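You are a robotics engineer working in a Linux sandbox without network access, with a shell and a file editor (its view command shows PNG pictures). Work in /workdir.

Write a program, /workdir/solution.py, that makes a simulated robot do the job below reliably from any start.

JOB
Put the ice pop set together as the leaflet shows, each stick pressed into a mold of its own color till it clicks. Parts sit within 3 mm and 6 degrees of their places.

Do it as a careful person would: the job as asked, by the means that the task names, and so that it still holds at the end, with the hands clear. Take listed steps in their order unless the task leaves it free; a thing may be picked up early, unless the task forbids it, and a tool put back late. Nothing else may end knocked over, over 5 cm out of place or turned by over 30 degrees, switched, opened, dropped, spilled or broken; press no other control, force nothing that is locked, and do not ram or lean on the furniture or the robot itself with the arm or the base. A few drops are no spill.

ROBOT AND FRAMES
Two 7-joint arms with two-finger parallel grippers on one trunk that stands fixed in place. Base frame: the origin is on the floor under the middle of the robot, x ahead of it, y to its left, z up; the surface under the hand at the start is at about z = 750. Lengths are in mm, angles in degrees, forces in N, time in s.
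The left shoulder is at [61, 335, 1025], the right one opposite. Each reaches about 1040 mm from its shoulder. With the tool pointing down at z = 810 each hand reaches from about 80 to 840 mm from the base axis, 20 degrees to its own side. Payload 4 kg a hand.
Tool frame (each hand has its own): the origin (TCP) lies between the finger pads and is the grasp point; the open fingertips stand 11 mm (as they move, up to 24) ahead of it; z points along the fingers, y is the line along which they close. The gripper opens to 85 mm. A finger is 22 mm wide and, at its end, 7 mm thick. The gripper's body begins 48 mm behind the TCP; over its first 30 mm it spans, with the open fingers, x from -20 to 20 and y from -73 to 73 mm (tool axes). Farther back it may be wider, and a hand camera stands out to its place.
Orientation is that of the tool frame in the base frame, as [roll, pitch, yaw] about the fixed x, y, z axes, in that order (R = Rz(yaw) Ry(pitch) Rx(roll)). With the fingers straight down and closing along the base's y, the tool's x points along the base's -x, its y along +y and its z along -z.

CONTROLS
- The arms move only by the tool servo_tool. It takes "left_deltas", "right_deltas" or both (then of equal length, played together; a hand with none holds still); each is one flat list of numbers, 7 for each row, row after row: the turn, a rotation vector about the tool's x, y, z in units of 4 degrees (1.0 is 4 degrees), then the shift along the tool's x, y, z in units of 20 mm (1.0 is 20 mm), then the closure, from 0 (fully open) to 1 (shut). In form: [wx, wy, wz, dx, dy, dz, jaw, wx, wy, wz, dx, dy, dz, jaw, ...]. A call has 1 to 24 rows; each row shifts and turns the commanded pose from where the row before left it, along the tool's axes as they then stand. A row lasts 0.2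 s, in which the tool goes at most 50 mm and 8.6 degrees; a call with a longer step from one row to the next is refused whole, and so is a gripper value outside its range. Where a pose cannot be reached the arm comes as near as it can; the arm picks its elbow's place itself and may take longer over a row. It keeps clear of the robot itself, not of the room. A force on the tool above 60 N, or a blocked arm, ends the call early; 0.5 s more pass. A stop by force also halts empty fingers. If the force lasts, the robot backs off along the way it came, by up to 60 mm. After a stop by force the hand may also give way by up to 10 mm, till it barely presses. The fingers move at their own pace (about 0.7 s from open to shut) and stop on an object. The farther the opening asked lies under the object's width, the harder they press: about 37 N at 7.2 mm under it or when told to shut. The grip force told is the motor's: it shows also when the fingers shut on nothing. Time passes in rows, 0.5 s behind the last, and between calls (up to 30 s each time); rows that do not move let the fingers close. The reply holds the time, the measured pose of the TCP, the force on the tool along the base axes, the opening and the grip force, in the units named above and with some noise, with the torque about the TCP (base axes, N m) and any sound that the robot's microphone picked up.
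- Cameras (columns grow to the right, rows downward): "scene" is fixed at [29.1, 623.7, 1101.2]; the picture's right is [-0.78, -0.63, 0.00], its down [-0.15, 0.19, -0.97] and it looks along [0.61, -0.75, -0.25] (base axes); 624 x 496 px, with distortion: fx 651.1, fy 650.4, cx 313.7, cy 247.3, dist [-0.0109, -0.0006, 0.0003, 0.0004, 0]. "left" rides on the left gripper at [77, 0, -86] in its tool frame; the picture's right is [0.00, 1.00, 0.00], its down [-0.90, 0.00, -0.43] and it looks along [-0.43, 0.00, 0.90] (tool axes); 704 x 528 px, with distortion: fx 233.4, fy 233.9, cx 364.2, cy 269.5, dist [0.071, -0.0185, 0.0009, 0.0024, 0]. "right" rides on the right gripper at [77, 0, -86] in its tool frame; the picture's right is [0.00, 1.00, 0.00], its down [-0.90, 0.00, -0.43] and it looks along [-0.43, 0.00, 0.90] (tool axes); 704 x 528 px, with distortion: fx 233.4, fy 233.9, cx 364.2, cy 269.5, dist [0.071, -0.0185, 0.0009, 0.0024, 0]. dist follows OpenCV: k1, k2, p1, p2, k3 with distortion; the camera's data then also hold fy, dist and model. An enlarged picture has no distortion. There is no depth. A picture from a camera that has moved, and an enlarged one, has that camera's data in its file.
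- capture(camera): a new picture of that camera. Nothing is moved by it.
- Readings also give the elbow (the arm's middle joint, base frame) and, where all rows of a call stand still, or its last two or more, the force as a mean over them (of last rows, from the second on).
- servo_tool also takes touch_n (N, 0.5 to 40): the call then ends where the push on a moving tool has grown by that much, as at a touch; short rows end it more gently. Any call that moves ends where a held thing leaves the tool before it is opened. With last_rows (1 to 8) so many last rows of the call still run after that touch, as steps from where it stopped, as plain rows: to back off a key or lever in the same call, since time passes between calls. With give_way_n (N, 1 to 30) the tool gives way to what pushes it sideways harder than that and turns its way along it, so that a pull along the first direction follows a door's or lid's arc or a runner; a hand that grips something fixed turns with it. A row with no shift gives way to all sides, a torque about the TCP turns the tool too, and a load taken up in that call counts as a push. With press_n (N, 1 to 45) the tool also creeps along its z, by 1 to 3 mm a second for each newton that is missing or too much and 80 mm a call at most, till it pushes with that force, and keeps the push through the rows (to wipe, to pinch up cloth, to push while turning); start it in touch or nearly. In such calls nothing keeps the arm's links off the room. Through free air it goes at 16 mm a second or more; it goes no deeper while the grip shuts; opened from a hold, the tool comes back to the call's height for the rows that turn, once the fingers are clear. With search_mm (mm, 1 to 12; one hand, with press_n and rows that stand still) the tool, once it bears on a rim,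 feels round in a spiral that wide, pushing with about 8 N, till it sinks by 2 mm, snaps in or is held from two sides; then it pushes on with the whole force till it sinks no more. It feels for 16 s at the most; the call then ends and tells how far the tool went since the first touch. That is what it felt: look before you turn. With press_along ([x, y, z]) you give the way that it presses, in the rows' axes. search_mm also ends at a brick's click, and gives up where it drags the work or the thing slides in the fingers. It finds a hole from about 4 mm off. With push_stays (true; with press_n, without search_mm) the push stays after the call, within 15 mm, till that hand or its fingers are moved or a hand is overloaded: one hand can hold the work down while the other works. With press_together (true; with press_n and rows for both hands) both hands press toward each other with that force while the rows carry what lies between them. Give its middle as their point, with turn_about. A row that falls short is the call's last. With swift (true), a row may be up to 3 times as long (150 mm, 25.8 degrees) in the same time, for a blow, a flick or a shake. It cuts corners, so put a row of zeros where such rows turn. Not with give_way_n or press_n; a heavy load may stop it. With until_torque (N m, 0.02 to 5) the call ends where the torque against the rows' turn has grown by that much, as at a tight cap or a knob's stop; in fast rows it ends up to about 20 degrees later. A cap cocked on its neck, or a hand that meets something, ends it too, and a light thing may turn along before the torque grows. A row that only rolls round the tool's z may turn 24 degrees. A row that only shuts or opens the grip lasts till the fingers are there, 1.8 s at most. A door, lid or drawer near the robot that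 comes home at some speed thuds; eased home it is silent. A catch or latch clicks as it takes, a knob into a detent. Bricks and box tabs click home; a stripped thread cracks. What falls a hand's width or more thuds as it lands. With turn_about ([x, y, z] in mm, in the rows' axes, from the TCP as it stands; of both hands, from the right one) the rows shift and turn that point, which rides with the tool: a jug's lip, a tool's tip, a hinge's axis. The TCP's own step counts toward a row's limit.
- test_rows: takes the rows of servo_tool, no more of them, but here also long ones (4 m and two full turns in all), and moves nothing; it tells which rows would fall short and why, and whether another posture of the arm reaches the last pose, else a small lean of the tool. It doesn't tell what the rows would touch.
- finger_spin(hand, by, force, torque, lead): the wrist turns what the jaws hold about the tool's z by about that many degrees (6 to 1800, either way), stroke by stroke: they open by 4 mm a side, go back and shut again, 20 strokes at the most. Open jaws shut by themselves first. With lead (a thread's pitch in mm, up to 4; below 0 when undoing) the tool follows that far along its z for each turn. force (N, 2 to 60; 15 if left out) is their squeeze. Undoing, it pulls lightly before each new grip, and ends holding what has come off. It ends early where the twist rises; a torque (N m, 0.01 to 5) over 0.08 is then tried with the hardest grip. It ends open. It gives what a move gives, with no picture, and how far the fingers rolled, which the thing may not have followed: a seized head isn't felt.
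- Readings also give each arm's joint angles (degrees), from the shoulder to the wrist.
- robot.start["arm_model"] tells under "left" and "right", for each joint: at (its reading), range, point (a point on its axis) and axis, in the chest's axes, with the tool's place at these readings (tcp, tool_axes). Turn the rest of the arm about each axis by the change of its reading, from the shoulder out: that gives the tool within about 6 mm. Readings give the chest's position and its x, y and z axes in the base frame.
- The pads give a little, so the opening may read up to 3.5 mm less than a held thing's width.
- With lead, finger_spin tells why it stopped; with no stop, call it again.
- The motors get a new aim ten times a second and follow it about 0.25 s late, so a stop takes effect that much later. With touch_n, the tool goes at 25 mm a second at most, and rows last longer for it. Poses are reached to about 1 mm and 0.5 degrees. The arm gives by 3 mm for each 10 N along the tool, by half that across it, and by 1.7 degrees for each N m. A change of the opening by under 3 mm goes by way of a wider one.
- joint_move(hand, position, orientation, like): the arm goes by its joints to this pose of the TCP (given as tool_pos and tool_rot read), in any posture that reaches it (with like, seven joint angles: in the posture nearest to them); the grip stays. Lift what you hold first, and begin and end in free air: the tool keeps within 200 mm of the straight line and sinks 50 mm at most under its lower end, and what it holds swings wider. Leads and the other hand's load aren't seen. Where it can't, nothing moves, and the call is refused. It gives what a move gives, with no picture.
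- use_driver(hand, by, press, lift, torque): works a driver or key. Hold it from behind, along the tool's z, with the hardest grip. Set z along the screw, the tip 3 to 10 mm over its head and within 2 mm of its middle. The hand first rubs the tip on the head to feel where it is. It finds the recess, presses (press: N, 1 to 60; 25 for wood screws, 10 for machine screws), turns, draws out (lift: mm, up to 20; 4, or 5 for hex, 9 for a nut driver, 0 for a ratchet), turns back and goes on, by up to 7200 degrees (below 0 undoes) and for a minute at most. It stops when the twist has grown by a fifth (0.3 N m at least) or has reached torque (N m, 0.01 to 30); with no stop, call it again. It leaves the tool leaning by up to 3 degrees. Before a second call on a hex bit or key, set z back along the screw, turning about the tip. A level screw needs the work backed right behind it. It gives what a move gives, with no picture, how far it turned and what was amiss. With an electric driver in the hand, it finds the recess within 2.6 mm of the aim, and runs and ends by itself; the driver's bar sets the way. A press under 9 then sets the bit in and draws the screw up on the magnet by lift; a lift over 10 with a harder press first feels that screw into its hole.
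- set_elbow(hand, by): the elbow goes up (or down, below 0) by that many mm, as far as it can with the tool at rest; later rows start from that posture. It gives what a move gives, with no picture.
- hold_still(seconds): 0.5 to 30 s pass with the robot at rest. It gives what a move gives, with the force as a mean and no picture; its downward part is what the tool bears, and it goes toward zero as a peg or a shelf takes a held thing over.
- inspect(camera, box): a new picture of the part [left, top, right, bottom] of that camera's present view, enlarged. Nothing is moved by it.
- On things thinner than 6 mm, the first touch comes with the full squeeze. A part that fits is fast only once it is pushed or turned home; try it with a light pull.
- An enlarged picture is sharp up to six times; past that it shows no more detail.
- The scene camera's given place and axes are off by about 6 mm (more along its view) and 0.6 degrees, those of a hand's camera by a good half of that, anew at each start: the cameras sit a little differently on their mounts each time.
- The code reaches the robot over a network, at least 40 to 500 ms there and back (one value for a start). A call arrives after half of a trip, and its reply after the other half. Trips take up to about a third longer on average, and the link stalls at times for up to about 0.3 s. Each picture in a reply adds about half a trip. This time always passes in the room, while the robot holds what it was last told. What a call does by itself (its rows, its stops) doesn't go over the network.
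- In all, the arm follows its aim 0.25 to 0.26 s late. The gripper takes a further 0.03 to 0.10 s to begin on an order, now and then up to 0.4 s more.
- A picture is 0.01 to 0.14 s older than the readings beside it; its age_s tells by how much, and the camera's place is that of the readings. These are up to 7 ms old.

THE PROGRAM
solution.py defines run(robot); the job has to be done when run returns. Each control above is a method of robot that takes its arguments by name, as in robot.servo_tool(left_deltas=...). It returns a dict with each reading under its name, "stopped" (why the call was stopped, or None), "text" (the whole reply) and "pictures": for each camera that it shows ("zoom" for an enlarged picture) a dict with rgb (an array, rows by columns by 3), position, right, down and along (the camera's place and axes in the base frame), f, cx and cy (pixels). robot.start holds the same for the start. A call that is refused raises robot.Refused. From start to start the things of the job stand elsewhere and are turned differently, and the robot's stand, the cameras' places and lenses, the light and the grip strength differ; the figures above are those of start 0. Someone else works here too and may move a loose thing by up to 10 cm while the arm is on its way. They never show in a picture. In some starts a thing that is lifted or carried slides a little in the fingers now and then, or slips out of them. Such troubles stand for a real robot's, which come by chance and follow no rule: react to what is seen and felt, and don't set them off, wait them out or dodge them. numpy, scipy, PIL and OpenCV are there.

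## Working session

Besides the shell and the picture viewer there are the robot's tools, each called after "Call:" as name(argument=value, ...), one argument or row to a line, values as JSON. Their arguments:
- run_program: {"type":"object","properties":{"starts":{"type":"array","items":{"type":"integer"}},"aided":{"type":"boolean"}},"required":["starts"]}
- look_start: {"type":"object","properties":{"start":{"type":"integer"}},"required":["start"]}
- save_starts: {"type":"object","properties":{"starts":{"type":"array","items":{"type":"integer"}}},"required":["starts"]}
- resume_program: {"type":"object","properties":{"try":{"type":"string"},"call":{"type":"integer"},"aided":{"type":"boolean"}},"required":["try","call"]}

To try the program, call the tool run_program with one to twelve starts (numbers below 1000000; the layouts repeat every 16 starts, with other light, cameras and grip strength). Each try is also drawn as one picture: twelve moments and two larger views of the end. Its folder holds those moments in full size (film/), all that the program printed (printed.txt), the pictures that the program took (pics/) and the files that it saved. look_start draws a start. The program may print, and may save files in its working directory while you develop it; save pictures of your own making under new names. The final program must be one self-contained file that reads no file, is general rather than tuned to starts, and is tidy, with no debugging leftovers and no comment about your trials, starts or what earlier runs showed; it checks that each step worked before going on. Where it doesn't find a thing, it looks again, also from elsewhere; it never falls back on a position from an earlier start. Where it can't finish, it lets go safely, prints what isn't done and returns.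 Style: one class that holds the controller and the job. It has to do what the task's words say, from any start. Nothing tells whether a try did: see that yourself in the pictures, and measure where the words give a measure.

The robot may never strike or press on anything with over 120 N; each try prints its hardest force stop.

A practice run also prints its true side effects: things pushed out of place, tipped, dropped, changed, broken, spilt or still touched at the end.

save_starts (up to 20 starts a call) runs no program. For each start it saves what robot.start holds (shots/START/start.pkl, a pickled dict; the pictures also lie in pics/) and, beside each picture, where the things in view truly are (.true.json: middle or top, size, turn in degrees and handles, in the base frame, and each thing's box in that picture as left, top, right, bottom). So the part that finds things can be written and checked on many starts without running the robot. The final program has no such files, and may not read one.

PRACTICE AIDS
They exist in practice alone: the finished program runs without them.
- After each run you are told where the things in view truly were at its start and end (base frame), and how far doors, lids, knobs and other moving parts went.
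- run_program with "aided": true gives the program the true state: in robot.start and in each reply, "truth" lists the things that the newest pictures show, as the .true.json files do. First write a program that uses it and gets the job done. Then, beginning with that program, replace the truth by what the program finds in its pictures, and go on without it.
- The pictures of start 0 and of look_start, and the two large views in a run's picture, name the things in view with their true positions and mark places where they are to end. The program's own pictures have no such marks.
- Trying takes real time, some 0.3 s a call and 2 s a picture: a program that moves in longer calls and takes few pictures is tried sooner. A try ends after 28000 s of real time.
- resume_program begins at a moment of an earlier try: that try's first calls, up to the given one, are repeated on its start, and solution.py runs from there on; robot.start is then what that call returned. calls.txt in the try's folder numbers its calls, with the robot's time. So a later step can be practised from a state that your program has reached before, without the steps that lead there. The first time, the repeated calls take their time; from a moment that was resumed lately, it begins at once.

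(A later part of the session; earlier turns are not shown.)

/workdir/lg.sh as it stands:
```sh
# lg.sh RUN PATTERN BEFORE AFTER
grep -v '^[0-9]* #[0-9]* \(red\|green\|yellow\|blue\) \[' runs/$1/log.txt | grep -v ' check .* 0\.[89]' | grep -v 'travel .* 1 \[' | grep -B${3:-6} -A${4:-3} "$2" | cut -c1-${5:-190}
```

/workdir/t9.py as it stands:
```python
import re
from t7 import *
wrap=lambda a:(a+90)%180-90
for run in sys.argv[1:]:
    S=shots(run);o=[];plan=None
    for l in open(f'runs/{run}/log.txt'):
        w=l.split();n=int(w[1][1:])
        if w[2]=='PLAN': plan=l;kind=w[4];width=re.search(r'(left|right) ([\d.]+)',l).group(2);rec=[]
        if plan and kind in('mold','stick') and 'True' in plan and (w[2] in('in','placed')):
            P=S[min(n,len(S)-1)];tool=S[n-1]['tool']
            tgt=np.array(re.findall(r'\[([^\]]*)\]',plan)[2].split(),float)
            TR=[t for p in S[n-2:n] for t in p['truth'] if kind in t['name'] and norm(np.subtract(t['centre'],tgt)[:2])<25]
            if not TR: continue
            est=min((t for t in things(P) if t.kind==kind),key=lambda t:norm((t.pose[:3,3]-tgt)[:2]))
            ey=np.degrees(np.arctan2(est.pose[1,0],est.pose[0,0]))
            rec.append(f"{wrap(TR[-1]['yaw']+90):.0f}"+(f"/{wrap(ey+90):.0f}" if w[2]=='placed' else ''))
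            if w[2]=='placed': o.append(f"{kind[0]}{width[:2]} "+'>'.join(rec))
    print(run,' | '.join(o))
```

Call:
run_program(
  starts=[3,4,7,10,11,12,13,14,15],
  aided=true,
)

```text
start 3: the program ran to its end; ended at 869 s after 445 calls; force stops 0; side effects: none; picture: runs/012_start3/film.png
truly, at the start (base frame, mm): blue stand leg middle [743.0, 205.0, 804.0], turned -90.0 degrees; blue stand leg middle [743.0, -145.0, 804.0], turned -90.0 degrees; white rack plate middle [748.0, 30.0, 776.0], turned -90.0 degrees; red ice pop mold middle [712.0, 369.0, 805.0], turned 137.0 degrees; yellow ice pop mold middle [513.0, 443.0, 805.0], turned 12.0 degrees; green ice pop mold middle [462.0, 56.0, 793.0], turned 16.0 degrees; green ice pop mold middle [496.0, 352.0, 805.0], turned -99.0 degrees; red ice pop mold middle [701.0, 288.0, 805.0], turned 17.0 degrees; yellow ice pop mold middle [468.0, 171.0, 793.0], turned -57.0 degrees; red ice pop stick middle [698.0, -199.0, 779.0], turned -151.0 degrees; yellow ice pop stick middle [672.0, -384.0, 779.0], turned -44.0 degrees; green ice pop stick middle [548.0, -354.0, 779.0], turned -129.0 degrees; green ice pop stick middle [671.0, -275.0, 779.0], turned -169.0 degrees; red ice pop stick middle [423.0, -202.0, 767.0], turned 157.0 degrees; yellow ice pop stick middle [468.0, -234.0, 767.0], turned -3.0 degrees; ice pop stand foot middle [588.0, 30.0, 775.0], turned -90.0 degrees
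truly, at the end (base frame, mm): blue stand leg middle [588.0, -78.0, 810.0], turned -90.0 degrees; blue stand leg middle [588.0, 138.0, 810.0], turned -90.0 degrees; white rack plate middle [588.0, 30.0, 852.0], turned -90.0 degrees; red ice pop mold middle [621.0, 93.0, 817.0], turned -91.0 degrees; yellow ice pop mold middle [621.0, 32.0, 817.0], turned -90.0 degrees; green ice pop mold middle [620.0, -34.0, 817.0], turned 91.0 degrees; green ice pop mold middle [556.0, 94.0, 817.0], turned 90.0 degrees; red ice pop mold middle [557.0, 31.0, 817.0], turned 90.0 degrees; yellow ice pop mold middle [555.0, -34.0, 817.0], turned 91.0 degrees; red ice pop stick middle [557.0, 31.0, 858.0], turned 90.0 degrees; yellow ice pop stick middle [620.0, 32.0, 858.0], turned 91.0 degrees; green ice pop stick middle [620.0, -34.0, 858.0], turned 91.0 degrees; green ice pop stick middle [556.0, 95.0, 858.0], turned 89.0 degrees; red ice pop stick middle [620.0, 93.0, 858.0], turned 92.0 degrees; yellow ice pop stick middle [555.0, -33.0, 858.0], turned 93.0 degrees
The set is put together.

start 4: the program ran to its end; ended at 1095 s after 507 calls; force stops 0; side effects: none; picture: runs/012_start4/film.png
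truly, at the start (base frame, mm): blue stand leg middle [743.0, 105.0, 804.0], turned -90.0 degrees; blue stand leg middle [743.0, -245.0, 804.0], turned -90.0 degrees; white rack plate middle [748.0, -70.0, 776.0], turned -90.0 degrees; red ice pop mold middle [540.0, 439.0, 763.0], turned 138.0 degrees; yellow ice pop mold middle [675.0, 304.0, 805.0], turned 12.0 degrees; green ice pop mold middle [496.0, 273.0, 805.0], turned 55.0 degrees; green ice pop mold middle [498.0, 161.0, 805.0], turned 176.0 degrees; red ice pop mold middle [481.0, -18.0, 793.0], turned 110.0 degrees; yellow ice pop mold middle [473.0, 74.0, 793.0], turned 88.0 degrees; red ice pop stick middle [475.0, -247.0, 770.0], turned 178.0 degrees; yellow ice pop stick middle [510.0, -176.0, 777.0], turned 93.0 degrees; green ice pop stick middle [778.0, -351.0, 779.0], turned -113.0 degrees; green ice pop stick middle [709.0, -336.0, 779.0], turned -154.0 degrees; red ice pop stick middle [627.0, -209.0, 780.0], turned -72.0 degrees; yellow ice pop stick middle [711.0, -456.0, 779.0], turned 113.0 degrees; ice pop stand foot middle [588.0, -70.0, 775.0], turned -90.0 degrees
truly, at the end (base frame, mm): blue stand leg middle [589.0, -178.0, 810.0], turned -90.0 degrees; blue stand leg middle [589.0, 38.0, 810.0], turned -90.0 degrees; white rack plate middle [589.0, -70.0, 852.0], turned -90.0 degrees; red ice pop mold middle [621.0, -7.0, 817.0], turned 94.0 degrees; yellow ice pop mold middle [556.0, -134.0, 817.0], turned -90.0 degrees; green ice pop mold middle [622.0, -133.0, 817.0], turned 90.0 degrees; green ice pop mold middle [557.0, -4.0, 817.0], turned 91.0 degrees; red ice pop mold middle [557.0, -70.0, 817.0], turned 90.0 degrees; yellow ice pop mold middle [622.0, -70.0, 817.0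], turned -90.0 degrees; red ice pop stick middle [557.0, -70.0, 858.0], turned 90.0 degrees; yellow ice pop stick middle [622.0, -69.0, 858.0], turned 90.0 degrees; green ice pop stick middle [557.0, -4.0, 858.0], turned 89.0 degrees; green ice pop stick middle [621.0, -132.0, 858.0], turned 89.0 degrees; red ice pop stick middle [620.0, -7.0, 858.0], turned -90.0 degrees; yellow ice pop stick middle [556.0, -135.0, 858.0], turned 90.0 degrees; tray divider middle [438.0, 691.0, 788.0], turned -90.0 degrees
the red stick is no longer where it was; looking again
The set is put together.

start 7: the program ran to its end; ended at 1314 s after 587 calls; force stops 0; side effects: none; picture: runs/012_start7/film.png
truly, at the start (base frame, mm): blue stand leg middle [693.0, 205.0, 804.0], turned -90.0 degrees; blue stand leg middle [693.0, -145.0, 804.0], turned -90.0 degrees; white rack plate middle [698.0, 30.0, 776.0], turned -90.0 degrees; red ice pop mold middle [686.0, 347.0, 805.0], turned -1.0 degrees; yellow ice pop mold middle [417.0, 354.0, 793.0], turned -16.0 degrees; green ice pop mold middle [378.0, 168.0, 763.0], turned 91.0 degrees; green ice pop mold middle [547.0, 438.0, 805.0], turned 103.0 degrees; red ice pop mold middle [697.0, 286.0, 805.0], turned -43.0 degrees; yellow ice pop mold middle [624.0, 435.0, 805.0], turned 162.0 degrees; red ice pop stick middle [391.0, -257.0, 767.0], turned 164.0 degrees; yellow ice pop stick middle [557.0, -407.0, 770.0], turned 88.0 degrees; green ice pop stick middle [689.0, -330.0, 779.0], turned 76.0 degrees; green ice pop stick middle [576.0, -132.0, 779.0], turned 115.0 degrees; red ice pop stick middle [459.0, -256.0, 779.0], turned -141.0 degrees; yellow ice pop stick middle [685.0, -208.0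, 779.0], turned -126.0 degrees; ice pop stand foot middle [538.0, 30.0, 775.0], turned -90.0 degrees
truly, at the end (base frame, mm): blue stand leg middle [538.0, -78.0, 810.0], turned -90.0 degrees; blue stand leg middle [538.0, 138.0, 810.0], turned -90.0 degrees; white rack plate middle [539.0, 31.0, 852.0], turned -90.0 degrees; red ice pop mold middle [571.0, 94.0, 817.0], turned -90.0 degrees; yellow ice pop mold middle [572.0, 30.0, 817.0], turned -90.0 degrees; green ice pop mold middle [570.0, -33.0, 817.0], turned -89.0 degrees; green ice pop mold middle [507.0, 95.0, 817.0], turned 91.0 degrees; red ice pop mold middle [508.0, 31.0, 817.0], turned 90.0 degrees; yellow ice pop mold middle [508.0, -33.0, 817.0], turned 91.0 degrees; red ice pop stick middle [571.0, 95.0, 858.0], turned 91.0 degrees; yellow ice pop stick middle [508.0, -33.0, 858.0], turned 91.0 degrees; green ice pop stick middle [570.0, -33.0, 858.0], turned 91.0 degrees; green ice pop stick middle [195.0, 518.0, 767.0], turned -126.0 degrees; red ice pop stick middle [508.0, 31.0, 858.0], turned -90.0 degrees; yellow ice pop stick middle [571.0, 31.0, 858.0], turned 93.0 degrees
the green mold slipped out; looking again
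the green stick slipped out; looking again
the green stick slipped out; looking again
Not done: green stick

start 10: the program ran to its end; ended at 925 s after 464 calls; force stops 0; side effects: none; picture: runs/012_start10/film.png
truly, at the start (base frame, mm): blue stand leg middle [743.0, 205.0, 804.0], turned -90.0 degrees; blue stand leg middle [743.0, -145.0, 804.0], turned -90.0 degrees; white rack plate middle [748.0, 30.0, 776.0], turned -90.0 degrees; red ice pop mold middle [458.0, 44.0, 793.0], turned 169.0 degrees; yellow ice pop mold middle [748.0, 281.0, 805.0], turned 68.0 degrees; green ice pop mold middle [480.0, 379.0, 793.0], turned -109.0 degrees; green ice pop mold middle [670.0, 273.0, 805.0], turned 82.0 degrees; red ice pop mold middle [558.0, 436.0, 805.0], turned 94.0 degrees; yellow ice pop mold middle [441.0, 235.0, 763.0], turned 102.0 degrees; red ice pop stick middle [399.0, -355.0, 767.0], turned -62.0 degrees; yellow ice pop stick middle [566.0, -350.0, 779.0], turned -115.0 degrees; green ice pop stick middle [368.0, -205.0, 767.0], turned -100.0 degrees; green ice pop stick middle [751.0, -214.0, 779.0], turned 105.0 degrees; red ice pop stick middle [671.0, -383.0, 779.0], turned 159.0 degrees; yellow ice pop stick middle [406.0, -70.0, 767.0], turned 38.0 degrees; ice pop stand foot middle [588.0, 30.0, 775.0], turned -90.0 degrees
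truly, at the end (base frame, mm): blue stand leg middle [589.0, -78.0, 810.0], turned -90.0 degrees; blue stand leg middle [588.0, 138.0, 810.0], turned -90.0 degrees; white rack plate middle [589.0, 30.0, 852.0], turned -90.0 degrees; red ice pop mold middle [620.0, 94.0, 817.0], turned 90.0 degrees; yellow ice pop mold middle [622.0, 30.0, 817.0], turned 90.0 degrees; green ice pop mold middle [622.0, -34.0, 817.0], turned -89.0 degrees; green ice pop mold middle [556.0, 93.0, 817.0], turned -90.0 degrees; red ice pop mold middle [556.0, 30.0, 817.0], turned 90.0 degrees; yellow ice pop mold middle [557.0, -35.0, 817.0], turned -88.0 degrees; red ice pop stick middle [556.0, 30.0, 858.0], turned 90.0 degrees; yellow ice pop stick middle [557.0, -35.0, 858.0], turned 91.0 degrees; green ice pop stick middle [621.0, -35.0, 858.0], turned 91.0 degrees; green ice pop stick middle [556.0, 94.0, 858.0], turned 90.0 degrees; red ice pop stick middle [620.0, 95.0, 858.0], turned 90.0 degrees; yellow ice pop stick middle [621.0, 30.0, 858.0], turned -90.0 degrees
The set is put together.

start 11: the program ran to its end; ended at 1414 s after 580 calls; force stops 0; side effects: none; picture: runs/012_start11/film.png
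truly, at the start (base frame, mm): blue stand leg middle [693.0, 255.0, 804.0], turned -90.0 degrees; blue stand leg middle [693.0, -95.0, 804.0], turned -90.0 degrees; white rack plate middle [698.0, 80.0, 776.0], turned -90.0 degrees; red ice pop mold middle [410.0, 428.0, 793.0], turned -157.0 degrees; yellow ice pop mold middle [744.0, 329.0, 805.0], turned 132.0 degrees; green ice pop mold middle [555.0, 520.0, 793.0], turned -18.0 degrees; green ice pop mold middle [647.0, 419.0, 805.0], turned -28.0 degrees; red ice pop mold middle [367.0, 147.0, 763.0], turned 96.0 degrees; yellow ice pop mold middle [629.0, 306.0, 805.0], turned 70.0 degrees; red ice pop stick middle [564.0, -356.0, 767.0], turned 7.0 degrees; yellow ice pop stick middle [541.0, -215.0, 779.0], turned 171.0 degrees; green ice pop stick middle [496.0, -355.0, 770.0], turned 53.0 degrees; green ice pop stick middle [402.0, -209.0, 767.0], turned -170.0 degrees; red ice pop stick middle [486.0, -101.0, 812.0], turned 25.0 degrees; yellow ice pop stick middle [716.0, -241.0, 779.0], turned 107.0 degrees; ice pop stand foot middle [538.0, 80.0, 775.0], turned -90.0 degrees
truly, at the end (base frame, mm): blue stand leg middle [539.0, -28.0, 810.0], turned 90.0 degrees; blue stand leg middle [538.0, 188.0, 810.0], turned -90.0 degrees; white rack plate middle [539.0, 80.0, 852.0], turned -90.0 degrees; red ice pop mold middle [506.0, 81.0, 817.0], turned -88.0 degrees; yellow ice pop mold middle [506.0, 17.0, 817.0], turned -91.0 degrees; green ice pop mold middle [571.0, 16.0, 817.0], turned -89.0 degrees; green ice pop mold middle [506.0, 144.0, 817.0], turned 91.0 degrees; red ice pop mold middle [570.0, 144.0, 817.0], turned -86.0 degrees; yellow ice pop mold middle [571.0, 80.0, 817.0], turned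 89.0 degrees; red ice pop stick middle [570.0, 144.0, 858.0], turned 91.0 degrees; yellow ice pop stick middle [506.0, 16.0, 858.0], turned 91.0 degrees; green ice pop stick middle [506.0, 144.0, 858.0], turned 89.0 degrees; green ice pop stick middle [571.0, 17.0, 858.0], turned 91.0 degrees; red ice pop stick middle [506.0, 81.0, 858.0], turned -93.0 degrees; yellow ice pop stick middle [571.0, 81.0, 858.0], turned 90.0 degrees
the white plate slipped out; looking again
the yellow mold does not go in; looking again
The set is put together.

start 12: the program ran to its end; ended at 1096 s after 501 calls; force stops 0; side effects: none; picture: runs/012_start12/film.png
truly, at the start (base frame, mm): blue stand leg middle [693.0, 255.0, 804.0], turned -90.0 degrees; blue stand leg middle [693.0, -95.0, 804.0], turned -90.0 degrees; white rack plate middle [698.0, 80.0, 776.0], turned -90.0 degrees; red ice pop mold middle [736.0, 330.0, 805.0], turned 77.0 degrees; yellow ice pop mold middle [414.0, 236.0, 793.0], turned 131.0 degrees; green ice pop mold middle [395.0, 123.0, 763.0], turned 75.0 degrees; green ice pop mold middle [404.0, 426.0, 763.0], turned -144.0 degrees; red ice pop mold middle [510.0, 547.0, 763.0], turned 34.0 degrees; yellow ice pop mold middle [633.0, 434.0, 805.0], turned 91.0 degrees; red ice pop stick middle [656.0, -211.0, 779.0], turned -49.0 degrees; yellow ice pop stick middle [404.0, -86.0, 767.0], turned -4.0 degrees; green ice pop stick middle [440.0, -388.0, 767.0], turned -58.0 degrees; green ice pop stick middle [451.0, -326.0, 779.0], turned -101.0 degrees; red ice pop stick middle [330.0, -259.0, 767.0], turned 95.0 degrees; yellow ice pop stick middle [511.0, -215.0, 811.0], turned 9.0 degrees; ice pop stand foot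 middle [538.0, 80.0, 775.0], turned -90.0 degrees
truly, at the end (base frame, mm): blue stand leg middle [539.0, -28.0, 810.0], turned 90.0 degrees; blue stand leg middle [538.0, 188.0, 810.0], turned -90.0 degrees; white rack plate middle [539.0, 80.0, 852.0], turned -90.0 degrees; red ice pop mold middle [507.0, 80.0, 817.0], turned 94.0 degrees; yellow ice pop mold middle [508.0, 16.0, 817.0], turned -90.0 degrees; green ice pop mold middle [506.0, 145.0, 817.0], turned -93.0 degrees; green ice pop mold middle [571.0, 17.0, 817.0], turned 91.0 degrees; red ice pop mold middle [571.0, 144.0, 817.0], turned -89.0 degrees; yellow ice pop mold middle [570.0, 80.0, 817.0], turned 90.0 degrees; red ice pop stick middle [570.0, 144.0, 858.0], turned 91.0 degrees; yellow ice pop stick middle [508.0, 16.0, 858.0], turned -90.0 degrees; green ice pop stick middle [507.0, 145.0, 858.0], turned 92.0 degrees; green ice pop stick middle [570.0, 17.0, 858.0], turned 89.0 degrees; red ice pop stick middle [507.0, 81.0, 858.0], turned -90.0 degrees; yellow ice pop stick middle [570.0, 80.0, 858.0], turned 91.0 degrees
the left hand met something on its way down; looking again
The set is put together.

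start 13: the program ran to its end; ended at 1454 s after 662 calls; force stops 0; side effects: none; picture: runs/012_start13/film.png
truly, at the start (base frame, mm): blue stand leg middle [693.0, 55.0, 804.0], turned -90.0 degrees; blue stand leg middle [693.0, -295.0, 804.0], turned -90.0 degrees; white rack plate middle [698.0, -120.0, 776.0], turned -90.0 degrees; red ice pop mold middle [520.0, 320.0, 793.0], turned -53.0 degrees; yellow ice pop mold middle [416.0, 46.0, 793.0], turned 142.0 degrees; green ice pop mold middle [404.0, -178.0, 793.0], turned -171.0 degrees; green ice pop mold middle [669.0, 183.0, 805.0], turned 158.0 degrees; red ice pop mold middle [636.0, 105.0, 805.0], turned 119.0 degrees; yellow ice pop mold middle [451.0, 233.0, 805.0], turned -89.0 degrees; red ice pop stick middle [637.0, -410.0, 779.0], turned -95.0 degrees; yellow ice pop stick middle [400.0, -299.0, 767.0], turned 158.0 degrees; green ice pop stick middle [562.0, -515.0, 779.0], turned 34.0 degrees; green ice pop stick middle [717.0, -395.0, 779.0], turned 18.0 degrees; red ice pop stick middle [464.0, -300.0, 779.0], turned 12.0 degrees; yellow ice pop stick middle [322.0, -99.0, 767.0], turned -77.0 degrees; ice pop stand foot middle [538.0, -120.0, 775.0], turned -90.0 degrees
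truly, at the end (base frame, mm): blue stand leg middle [538.0, -12.0, 810.0], turned -90.0 degrees; blue stand leg middle [538.0, -228.0, 810.0], turned 90.0 degrees; white rack plate middle [539.0, -120.0, 852.0], turned -90.0 degrees; red ice pop mold middle [507.0, -119.0, 817.0], turned -90.0 degrees; yellow ice pop mold middle [571.0, -121.0, 817.0], turned 88.0 degrees; green ice pop mold middle [571.0, -183.0, 817.0], turned 90.0 degrees; green ice pop mold middle [508.0, -57.0, 817.0], turned 89.0 degrees; red ice pop mold middle [571.0, -55.0, 817.0], turned -91.0 degrees; yellow ice pop mold middle [507.0, -186.0, 817.0], turned -90.0 degrees; red ice pop stick middle [571.0, -56.0, 858.0], turned 90.0 degrees; yellow ice pop stick middle [507.0, -185.0, 858.0], turned -91.0 degrees; green ice pop stick middle [508.0, -56.0, 858.0], turned -89.0 degrees; green ice pop stick middle [571.0, -184.0, 858.0], turned -90.0 degrees; red ice pop stick middle [507.0, -119.0, 858.0], turned 90.0 degrees; yellow ice pop stick middle [571.0, -121.0, 858.0], turned 90.0 degrees; tray divider middle [388.0, 641.0, 788.0], turned -90.0 degrees
the green stick slipped out; looking again
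the blue leg is no longer where it was; looking again
the blue leg is no longer where it was; looking again
the yellow stick slipped out; looking again
The set is put together.

start 14: the program ran to its end; ended at 932 s after 455 calls; force stops 0; side effects: none; picture: runs/012_start14/film.png
truly, at the start (base frame, mm): blue stand leg middle [743.0, 205.0, 804.0], turned -90.0 degrees; blue stand leg middle [743.0, -145.0, 804.0], turned -90.0 degrees; white rack plate middle [748.0, 30.0, 776.0], turned -90.0 degrees; red ice pop mold middle [624.0, 369.0, 805.0], turned 87.0 degrees; yellow ice pop mold middle [497.0, 272.0, 805.0], turned 112.0 degrees; green ice pop mold middle [684.0, 374.0, 805.0], turned 96.0 degrees; green ice pop mold middle [748.0, 292.0, 805.0], turned 77.0 degrees; red ice pop mold middle [547.0, 435.0, 805.0], turned 10.0 degrees; yellow ice pop mold middle [623.0, 230.0, 805.0], turned -90.0 degrees; red ice pop stick middle [594.0, -407.0, 768.0], turned 49.0 degrees; yellow ice pop stick middle [701.0, -206.0, 779.0], turned 111.0 degrees; green ice pop stick middle [508.0, -154.0, 779.0], turned -77.0 degrees; green ice pop stick middle [680.0, -361.0, 779.0], turned 135.0 degrees; red ice pop stick middle [590.0, -284.0, 779.0], turned 3.0 degrees; yellow ice pop stick middle [493.0, -250.0, 777.0], turned -71.0 degrees; tray divider middle [438.0, 791.0, 788.0], turned -90.0 degrees
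truly, at the end (base frame, mm): blue stand leg middle [588.0, -78.0, 810.0], turned -90.0 degrees; blue stand leg middle [588.0, 138.0, 810.0], turned -90.0 degrees; white rack plate middle [589.0, 30.0, 852.0], turned -90.0 degrees; red ice pop mold middle [556.0, 29.0, 817.0], turned 90.0 degrees; yellow ice pop mold middle [556.0, -35.0, 817.0], turned -90.0 degrees; green ice pop mold middle [557.0, 94.0, 817.0], turned -89.0 degrees; green ice pop mold middle [622.0, -34.0, 817.0], turned -90.0 degrees; red ice pop mold middle [621.0, 94.0, 817.0], turned 90.0 degrees; yellow ice pop mold middle [621.0, 30.0, 817.0], turned -95.0 degrees; red ice pop stick middle [621.0, 94.0, 858.0], turned 86.0 degrees; yellow ice pop stick middle [556.0, -36.0, 858.0], turned 90.0 degrees; green ice pop stick middle [621.0, -35.0, 858.0], turned 92.0 degrees; green ice pop stick middle [557.0, 95.0, 858.0], turned 90.0 degrees; red ice pop stick middle [556.0, 29.0, 858.0], turned 89.0 degrees; yellow ice pop stick middle [620.0, 29.0, 858.0], turned -89.0 degrees
The set is put together.

start 15: the program ran to its end; ended at 1111 s after 536 calls; force stops 0; side effects: none; picture: runs/012_start15/film.png
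truly, at the start (base frame, mm): blue stand leg middle [743.0, 205.0, 804.0], turned -90.0 degrees; blue stand leg middle [743.0, -145.0, 804.0], turned -90.0 degrees; white rack plate middle [748.0, 30.0, 776.0], turned -90.0 degrees; red ice pop mold middle [698.0, 297.0, 805.0], turned -19.0 degrees; yellow ice pop mold middle [724.0, 360.0, 805.0], turned -146.0 degrees; green ice pop mold middle [791.0, 282.0, 805.0], turned -30.0 degrees; green ice pop mold middle [462.0, 302.0, 793.0], turned -10.0 degrees; red ice pop mold middle [525.0, 430.0, 805.0], turned 1.0 degrees; yellow ice pop mold middle [440.0, 195.0, 763.0], turned 66.0 degrees; red ice pop stick middle [738.0, -282.0, 779.0], turned 20.0 degrees; yellow ice pop stick middle [667.0, -443.0, 767.0], turned 81.0 degrees; green ice pop stick middle [472.0, -353.0, 768.0], turned -160.0 degrees; green ice pop stick middle [372.0, -218.0, 767.0], turned -63.0 degrees; red ice pop stick middle [664.0, -286.0, 779.0], turned 16.0 degrees; yellow ice pop stick middle [505.0, -30.0, 779.0], turned 49.0 degrees; ice pop stand foot middle [588.0, 30.0, 775.0], turned -90.0 degrees
truly, at the end (base frame, mm): blue stand leg middle [589.0, -78.0, 810.0], turned -90.0 degrees; blue stand leg middle [588.0, 138.0, 810.0], turned -90.0 degrees; white rack plate middle [589.0, 30.0, 852.0], turned -90.0 degrees; red ice pop mold middle [621.0, 92.0, 817.0], turned 90.0 degrees; yellow ice pop mold middle [622.0, 30.0, 817.0], turned 89.0 degrees; green ice pop mold middle [621.0, -35.0, 817.0], turned -90.0 degrees; green ice pop mold middle [557.0, 92.0, 817.0], turned 89.0 degrees; red ice pop mold middle [556.0, 30.0, 817.0], turned 91.0 degrees; yellow ice pop mold middle [556.0, -34.0, 817.0], turned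 -91.0 degrees; red ice pop stick middle [556.0, 30.0, 858.0], turned 89.0 degrees; yellow ice pop stick middle [556.0, -35.0, 858.0], turned 90.0 degrees; green ice pop stick middle [557.0, 93.0, 858.0], turned -90.0 degrees; green ice pop stick middle [621.0, -35.0, 858.0], turned 91.0 degrees; red ice pop stick middle [621.0, 93.0, 858.0], turned 90.0 degrees; yellow ice pop stick middle [621.0, 30.0, 858.0], turned 91.0 degrees
the green stick slipped out; looking again
the yellow stick slipped out; looking again
The set is put together.
```

```bash
cd /workdir; python3 t9.py 012_start{3,4,7,10,11,12,13,14,15}; for r in 3 4 7 10 11 12 13 14 15; do echo == $r; grep 'PRINT\|REFUSED\|END\|leant' runs/012_start$r/log.txt | cut -c1-120 | uniq -c -f2;  grep ' press \| search \|early' runs/012_start$r/log.txt | awk '{printf "%s:%s ", substr($3,1,1), $4}'; echo; done
```

```text
012_start3 m50 0>0/0 | m50 0>0/0 | m30 -1>0/-0 | m30 0>0/-0 | m30 0>0/0 | m30 1>1/0 | s22 2>2/-0 | s22 1>0/0 | s22 1>0/0 | s22 0>0/0 | s22 3>3/0 | s22 0>-1/-0
012_start4 m50 0>0/0 | m50 0>0/0 | m30 1>0/0 | m30 0>0/0 | m30 0>1/0 | m50 5>5/0 | s22 -1>0/0 | s22 0>0/0 | s22 -1>0/0 | s22 -1>-1/0 | s22 0>0/0 | s22 -1>0/0
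012_start7 m50 0>0/0 | m50 -1>0/-0 | m30 0>1/-0 | m30 0>1/-0 | m30 0>0/-0 | m50 1>0/-0 | s22 3>3/0 | s22 1>1/-0 | s22 1>1/0 | s22 0>0/0 | s22 0>1/0
012_start10 m50 0>0/0 | m50 1>0/0 | m30 0>0/-0 | m30 0>1/0 | m30 0>0/0 | m50 -2>1/0 | s22 0>0/0 | s22 0>0/0 | s22 1>0/0 | s22 0>0/0 | s22 1>1/0 | s22 0>0/-0
012_start11 m50 -2>-1/1 | m50 2>1/0 | m30 -1>-2/-0 | m30 0>0/0 | m30 -1>-1/1 | m50 11>5/0 | s22 2>1/1 | s22 1>1/0 | s22 0>0/0 | s22 -3>-3/0 | s22 2>1/0 | s22 -1>-1/0
012_start12 m50 1>1/-0 | m50 6>6/-0 | m30 1>1/0 | m50 -6>-4/0 | m50 0>0/0 | m50 2>1/0 | s22 0>1/0 | s22 -2>-2/0 | s22 1>1/0 | s22 3>2/-0 | s22 0>0/0 | s22 0>0/0
012_start13 m50 0>-1/-0 | m50 0>0/-0 | m30 -1>-1/-0 | m30 -1>1/0 | m30 0>0/-0 | m30 -1>-1/0 | s22 0>0/-0 | s22 0>0/0 | s22 -1>-1/-0 | s22 0>1/-0 | s22 0>0/-0 | s22 0>-1/-0
012_start14 m50 -6>-5/-0 | m50 0>0/-0 | m30 0>1/0 | m30 -7>-5/0 | m30 1>1/-0 | m30 0>1/0 | s22 1>1/-0 | s22 2>2/0 | s22 -4>-4/-0 | s22 0>0/0 | s22 0>0/-0 | s22 0>-1/-0
012_start15 m50 0>0/0 | m50 1>0/0 | m30 -1>-1/-0 | m30 0>0/0 | m30 0>0/-0 | m50 -2>-1/0 | s22 1>1/0 | s22 1>1/0 | s22 0>0/-0 | s22 1>0>0/0 | s22 0>-1/-0 | s22 0>0/-0
== 3
      6 484 #71 REFUSED joint_move it found no way there; nothing moved
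      1 869 #118 PRINT The set is put together.
      1 869 #118 END wall 1587 cpu 133 MB 231
p:2.3 p:2.2 p:0.2 p:-0.4 p:0.2 p:0.2 p:0.1 p:0.6 p:0.2 p:-0.2 p:-0.2 p:-0.3 p:0.5 p:1.5 p:0.4 
== 4
      1 854 #100 REFUSED joint_move it found no way there; nothing moved
      1 891 #105 PRINT the red stick is no longer where it was; looking again
      1 1008 #121 REFUSED joint_move it found no way there; nothing moved
      1 1095 #137 PRINT The set is put together.
      1 1095 #137 END wall 2010 cpu 159 MB 229
p:17.9 s:0.7 p:3.0 p:0.5 p:1.0 p:0.9 p:-0.1 p:0.1 p:0.3 p:0.3 p:-0.0 p:0.2 p:-0.3 p:-0.1 p:-0.2 p:1.4 
== 7
      1 467 #66 PRINT the green mold slipped out; looking again
      9 562 #79 REFUSED joint_move it found no way there; nothing moved
      2 995 #118 PRINT the green stick slipped out; looking again
      1 1314 #167 PRINT Not done: green stick
      1 1314 #167 END wall 2432 cpu 221 MB 231
p:2.5 p:2.2 p:-0.2 p:1.0 p:1.0 p:0.4 p:-0.1 p:0.7 p:-0.2 p:-0.3 p:0.0 p:-0.4 p:-2.9 s:-4.5 p:-0.4 
== 10
      5 530 #76 REFUSED joint_move it found no way there; nothing moved
      1 925 #121 PRINT The set is put together.
      1 925 #121 END wall 1703 cpu 130 MB 228
p:2.9 p:19.0 s:1.8 p:-0.2 p:0.4 p:-0.4 p:0.4 p:0.2 p:0.7 p:-0.7 p:0.5 p:0.2 p:0.4 p:0.6 p:0.7 p:0.8 
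== 11
      1 309 #36 PRINT the white plate slipped out; looking again
      1 634 #77 PRINT the yellow mold does not go in; looking again
      4 870 #104 REFUSED joint_move it found no way there; nothing moved
      1 1414 #159 PRINT The set is put together.
      1 1414 #159 END wall 2628 cpu 187 MB 231
p:20.2 s:2.1 p:1.4 p:0.5 p:0.0 p:0.4 p:1.0 e:touch e:touch e:touch p:0.8 p:-0.5 p:-0.7 p:0.1 p:-0.3 p:-0.0 p:0.3 p:0.4 p:-0.3 
== 12
      1 474 #61 PRINT the left hand met something on its way down; looking again
      9 602 #79 REFUSED joint_move it found no way there; nothing moved
      1 1096 #131 PRINT The set is put together.
      1 1096 #131 END wall 1957 cpu 134 MB 229
p:17.5 s:0.9 p:2.1 p:0.4 p:0.7 p:1.4 p:1.5 p:-0.4 p:-0.6 p:0.7 p:0.9 p:-0.1 p:-0.3 p:-0.2 p:-0.4 p:0.4 
== 13
      1 208 #31 PRINT the green stick slipped out; looking again
      2 366 #47 PRINT the blue leg is no longer where it was; looking again
      3 873 #118 REFUSED joint_move it found no way there; nothing moved
      1 1065 #134 PRINT the yellow stick slipped out; looking again
      1 1454 #182 PRINT The set is put together.
      1 1454 #182 END wall 2706 cpu 279 MB 231
p:1.9 p:0.7 p:0.2 p:0.8 p:-0.9 p:-0.3 p:-0.3 p:-0.2 p:0.1 p:-0.3 p:0.1 p:-0.4 p:1.1 p:1.4 p:0.8 
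== 14
      2 444 #66 REFUSED joint_move it found no way there; nothing moved
      1 932 #121 PRINT The set is put together.
      1 932 #121 END wall 1773 cpu 134 MB 230
p:3.0 p:3.3 p:0.8 p:0.9 p:0.9 p:0.3 p:1.4 p:0.9 p:0.6 p:0.3 p:-0.0 p:0.3 p:0.8 p:0.2 p:-0.0 
== 15
      1 497 #74 REFUSED joint_move it found no way there; nothing moved
      1 639 #89 PRINT the green stick slipped out; looking again
      1 883 #117 PRINT the yellow stick slipped out; looking again
      1 1111 #149 PRINT The set is put together.
      1 1111 #149 END wall 2022 cpu 151 MB 232
p:2.3 p:1.8 p:-0.1 p:1.5 p:0.4 p:0.3 p:0.4 p:0.2 p:0.5 p:0.5 p:0.1 p:0.2 p:1.3 p:1.0 p:0.9 
```

```bash
cd /workdir; sh lg.sh 012_start7 'slipped' 7 4
```

```text
440 #63 press 0.7 [ 1.  -0.6  0.7] [-1.0, 1.3, 0.0] False
444 #65 placed True [-0.   0.1 -0.2  0.9  0.2 -0.3] err [0.2 0.2 0.5] tilt 0/0
444 #65 PLAN green mold [378.2 167.7 763.9] right 50.8 64.8 5.8 [-0.  -0.9 -0.5] [569.6 -33.9 840.5] True 444.0
457 #66 before grasp 0.97 [ 0.   0.   0.  -0.6  0.1  0.3] err [-0.2  0.3  0.9] tilt 86/86
461 #66 down -0.1 [-0.1 -0.2 -0.4 -0.4  0.3  0. ]
463 #66 width 51.0 50.8
464 #66   > servo_tool ['heard: thud', 'stopped in row 6 (right hand): the held thing left the tool; the commanded pose is now the measured one']
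467 #66 PRINT the green mold slipped out; looking again
525 #78 check blue leg True 0.78 err [-0.   1.  -0.9] tilt 0/0
525 #78 found green mold 0.99 err [-0.3 -0.8  0.1] tilt 85/86
525 #78 survey []
525 #78 PLAN green mold [340.7 162.2 763.1] right 50.8 64.8 6.5 [-0.  -0.9 -0.5] [570.1 -33.6 840.4] True 525.1
--
971 #115 press -0.4 [ 0.2  0.9 -0.4] [-1.4, -0.6, 15.9] True
976 #117 placed True [ 0.6 -0.1 -1.1  1.3 -1.   0.8] err [-1.2  0.3  0.8] tilt 0/0
976 #117 PLAN green stick [ 575.9 -131.1  780. ] right 6.0 20.0 9.6 [0. 1. 0.] [312.6  28.4 768. ] False 976.4
989 #118 before grasp 0.93 [ 0.   0.2  0.  -0.  -0.   0.1] err [0.  0.9 0.9] tilt 104/104
993 #118 down 1.2 [-0.  -0.   0.  -0.1 -0.2 -1.3]
994 #118 width 3.7 6.0
994 #118   > servo_tool ['stopped in row 4 (right hand): the held thing left the tool; the commanded pose is now the measured one']
995 #118 PRINT the green stick slipped out; looking again
1052 #130 found green stick 0.96 err [0.7 0.2 0.4] tilt 104/104
1052 #130 survey []
1052 #130 PLAN green stick [ 572.7 -133.8  779.4] right 6.0 13.0 11.6 [-0. -1.  0.] [311.  328.4 768. ] False 1052.0
1076 #131 before grasp 0.93 [ 0.   0.1 -0.   0.4 -0.1 -0.4] err [0.1 0.3 0.4] tilt 104/104
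1080 #131 down 0.6 [-0.  -0.1  0.3  0.  -0.4 -0.7]
1081 #131 width 5.7 6.0
1104 #131 PRINT the green stick slipped out; looking again
1296 #167 check yellow mold True 0.79 err [-0.5  0.2  0.4] tilt 0/0
1296 #167 survey [('stick', 'green')]
1314 #167 PRINT Not done: green stick
1314 #167 END wall 2432 cpu 221 MB 231
```

```bash
cd /workdir; grep -n 'travel\|REFUSED\|  >' runs/012_start7/log.txt | awk '$1+0>0' | grep ':10[5-9][0-9] \|:11[01][0-9] ' | cut -c1-200; awk '$2>1078 && $2<1108' runs/012_start7/calls.txt | tr '\n' ';'; python3 dev2.py 012_start7 117 130 123 124 140 141
```

```text
331:1052 #130 travel left 1 [-15.  30.  17.  82. -25.  71.  83.] [-70.  11.  -0. 107. -45. 101.  37.] 2.5
332:1070 #130 travel right 1 [-89.  13. -35.  94. -38.  99. -22.] [ 22.  51.   0.  46.   2.  97. -80.] 2.7
336:1085 #131 travel right 1 [ 27.  50.  14.  43.  -8. 102. -75.] [ 60.  51. -12.  41.  -0.  78. 132.] 4.4
338:1110 #131 travel right 1 [ 59.  52. -13.  45.   1.  74. 132.] [ 35.  25.   0.  83.   2.  70. 145.] 0.8
339:1113 #132 travel right 1 [ 33.  25.  -2.  83.   3.  70. 144.] [ 24.  42.  14.  57. -20.  82.  79.] 1.4
340:1117 #133 travel right 1 [ 23.  42.  12.  58. -19.  82.  79.] [ -2.  28.   0.  84. -14.  64.  52.] 0.6
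491 1078.1 s joint_move;492 1080.1 s servo_tool;493 1081.4 s servo_tool;494 1082.8 s servo_tool;495 1085.0 s servo_tool;496 1096.3 s joint_move;497 1101.8 s servo_tool;498 1104.0 s servo_tool;499 1105.0 s servo_tool;500 1106.5 s servo_tool;
```

View /workdir/v/m.png

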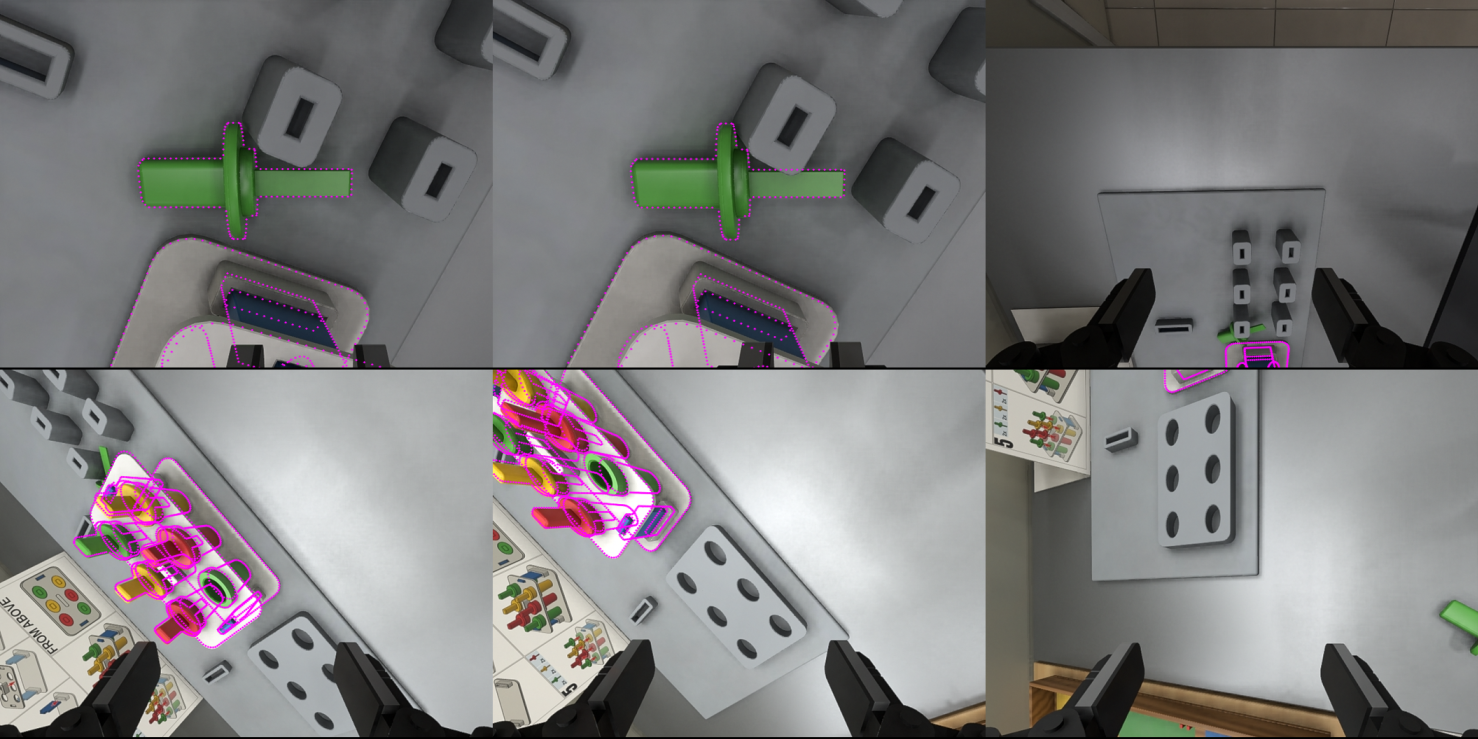

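View /workdir/runs/012_start7/film.png

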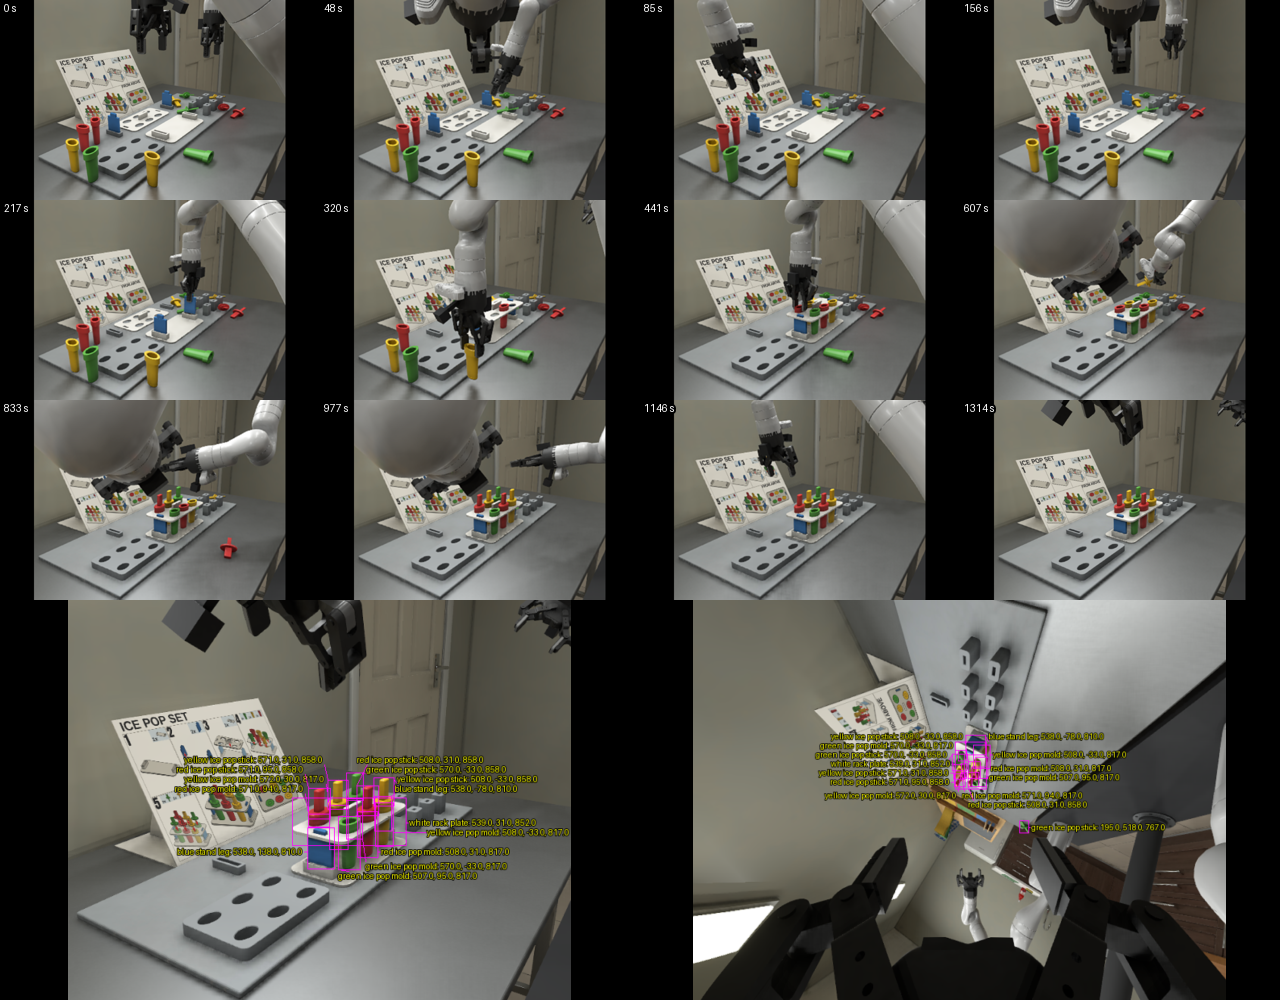

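```bash
cd /workdir; for r in 11 13 15; do echo "=== $r"; sh lg.sh 012_start$r 'slipped' 6 3 170; done; grep -c 'PLAN.* 6.0 \(13\|20\)' runs/01[12]_*/log.txt
```

```text
=== 11
281 #35 placed True [-0.1 -0.1  0.3  0.7  0.1 -0.8] err [-0.5  0.  -0.7] tilt 0/0
281 #35 PLAN white plate [697.7  80.9 775.9] left 10 24 0.4 [ 0.3  0.  -1. ] [538.   80.2 852. ] True 281.4
299 #36 before grasp 0.99 [-0.  -0.  -0.   0.6 -0.3  0. ] err [-0.5  0.4 -0.1] tilt 1/0
304 #36 down -0.3 [-0.   0.1  0.1  0.5  0.2  0.2]
305 #36 width 10.1 10
307 #36   > servo_tool ['stopped in row 5 (left hand): the held thing left the tool; the commanded pose is now the measured one']
309 #36 PRINT the white plate slipped out; looking again
378 #48 check blue leg True 0.66 err [0.5 0.4 0.2] tilt 1/0
378 #48 check red mold False 0.76 err [-1.  -1.6  1.3] tilt 86/86
378 #48 check yellow stick False 0.79 err [-0.3  0.2  0.6] tilt 104/104
=== 13
171 #30 placed True [ 0.1 -0.1 -0.3 -0.4  0.4 -0.1] err [ 0.2 -0.  -0.3] tilt 0/0
171 #30 PLAN green stick [ 716.5 -395.3  778.6] right 22.0 36.0 0.3 [-0.  -1.   0.3] [313.2  30.3 766.7] False 170.9
193 #31 before grasp 0.94 [-0.   0.  -0.   0.1  0.1  0.4] err [-0.3 -0.7 -0.4] tilt 104/104
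196 #31 down 0.0 [ 0.1  0.1 -0.2  0.7  0.9 -0.1]
198 #31 width 22.1 22.0
205 #31   > servo_tool ['stopped in row 16 (right hand): the held thing left the tool; the commanded pose is now the measured one']
208 #31 PRINT the green stick slipped out; looking again
257 #43 found green stick 0.96 err [ 0.8  0.5 -1.1] tilt 104/104
257 #43 survey []
257 #43 PLAN blue leg [ 693.  -294.8  788.9] right 8 22 39.6 [0.5 0.  0.9] [ 313.1 -419.7  791.4] False 257.0
--
1044 #133 PLAN yellow stick [ 400.3 -298.5  767.4] left 22.0 36.0 3.6 [0. 1. 0.] [ 505.1 -184.5  857.7] True 1043.9
1053 #134 before grasp 0.94 [ 0.   0.1  0.  -0.3  0.2 -0.6] err [-0.2  0.   0.4] tilt 104/104
1057 #134 down -0.4 [-0.1  0.2  0.2 -0.9  0.7  0.2]
1058 #134 width 21.7 22.0
1062 #134 travel left 2 [ 45.  59. -36.  34.  18.  85.  49.] [85. 54. 12. 90. 94. 75. 36.] 2.5
1062 #134   > joint_move ['heard: thud', 'stopped (left hand): the held thing left the tool; the commanded pose is now the measured one']
1065 #134 PRINT the yellow stick slipped out; looking again
1114 #146 found yellow stick 0.94 err [ 0.4  0.5 -0.1] tilt 104/104
1114 #146 survey []
1114 #146 PLAN green stick [ 562.2 -514.2  779.6] right 12.2 26.2 6.0 [0.  1.  0.3] [313.2 -69.7 766.7] False 1114.4
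=== 15
616 #88 placed True [ 0.2 -0.5 -0.1  0.4 -0.4  0.8] err [-0.2 -0.   0.6] tilt 1/2
616 #88 PLAN green stick [ 472.5 -353.4  768.4] right 22.0 36.0 6.1 [-0. -1. -0.] [555.4  93.5 857.2] True 616.0
626 #89 before grasp 0.92 [-0.   0.1 -0.   0.2  0.1  0.3] err [ 0.3 -0.2  0.4] tilt 104/103
635 #89 down 0.5 [-0.2 -0.2  0.1  0.5 -0.1 -0.3]
636 #89 width 22.3 22.0
638 #89   > servo_tool ['stopped in row 5 (right hand): the held thing left the tool; the commanded pose is now the measured one']
639 #89 PRINT the green stick slipped out; looking again
703 #101 check yellow mold True 0.6 err [ 0.1 -1.5  0.1] tilt 1/0
703 #101 check red mold True 0.57 err [0.3 1.6 0.4] tilt 1/0
703 #101 found green stick 0.92 err [ 0.1 -0.7  0.3] tilt 104/104
--
858 #114 press 1.0 [0.6 0.4 1. ] [-0.4, 0.9, 2.7] True
862 #116 placed True [-0.7 -0.2 -0.5  0.5  0.   1.1] err [ 0.8 -1.1  0.1] tilt 1/0
862 #116 PLAN yellow stick [ 667.  -442.8  767.8] right 22.0 36.0 4.3 [-0.  -0.9  0.5] [ 363.9 -121.7  767. ] False 861.8
876 #117 before grasp 0.88 [ 0.  -0.1  0.  -0.5 -0.1 -0.3] err [-0.3 -0.2  0.8] tilt 104/104
880 #117 down 0.9 [ 0.1  0.2 -0.3 -1.  -0.7 -0.6]
881 #117 width 22.4 22.0
883 #117 PRINT the yellow stick slipped out; looking again
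939 #129 check yellow mold True 0.7 err [ 0.4  1.1 -0.7] tilt 0/0
939 #129 check red mold True 0.79 err [0.2 0.7 0.7] tilt 0/0
939 #129 check green mold True 0.67 err [-0.1  0.   1.6] tilt 0/0
runs/011_start0/log.txt:0
runs/011_start1/log.txt:0
runs/011_start2/log.txt:0
runs/011_start4/log.txt:0
runs/011_start5/log.txt:0
runs/011_start6/log.txt:0
runs/011_start8/log.txt:3
runs/011_start9/log.txt:0
runs/012_start10/log.txt:0
runs/012_start11/log.txt:0
runs/012_start12/log.txt:0
runs/012_start13/log.txt:1
runs/012_start14/log.txt:1
runs/012_start15/log.txt:0
runs/012_start3/log.txt:0
runs/012_start4/log.txt:0
runs/012_start7/log.txt:2
```

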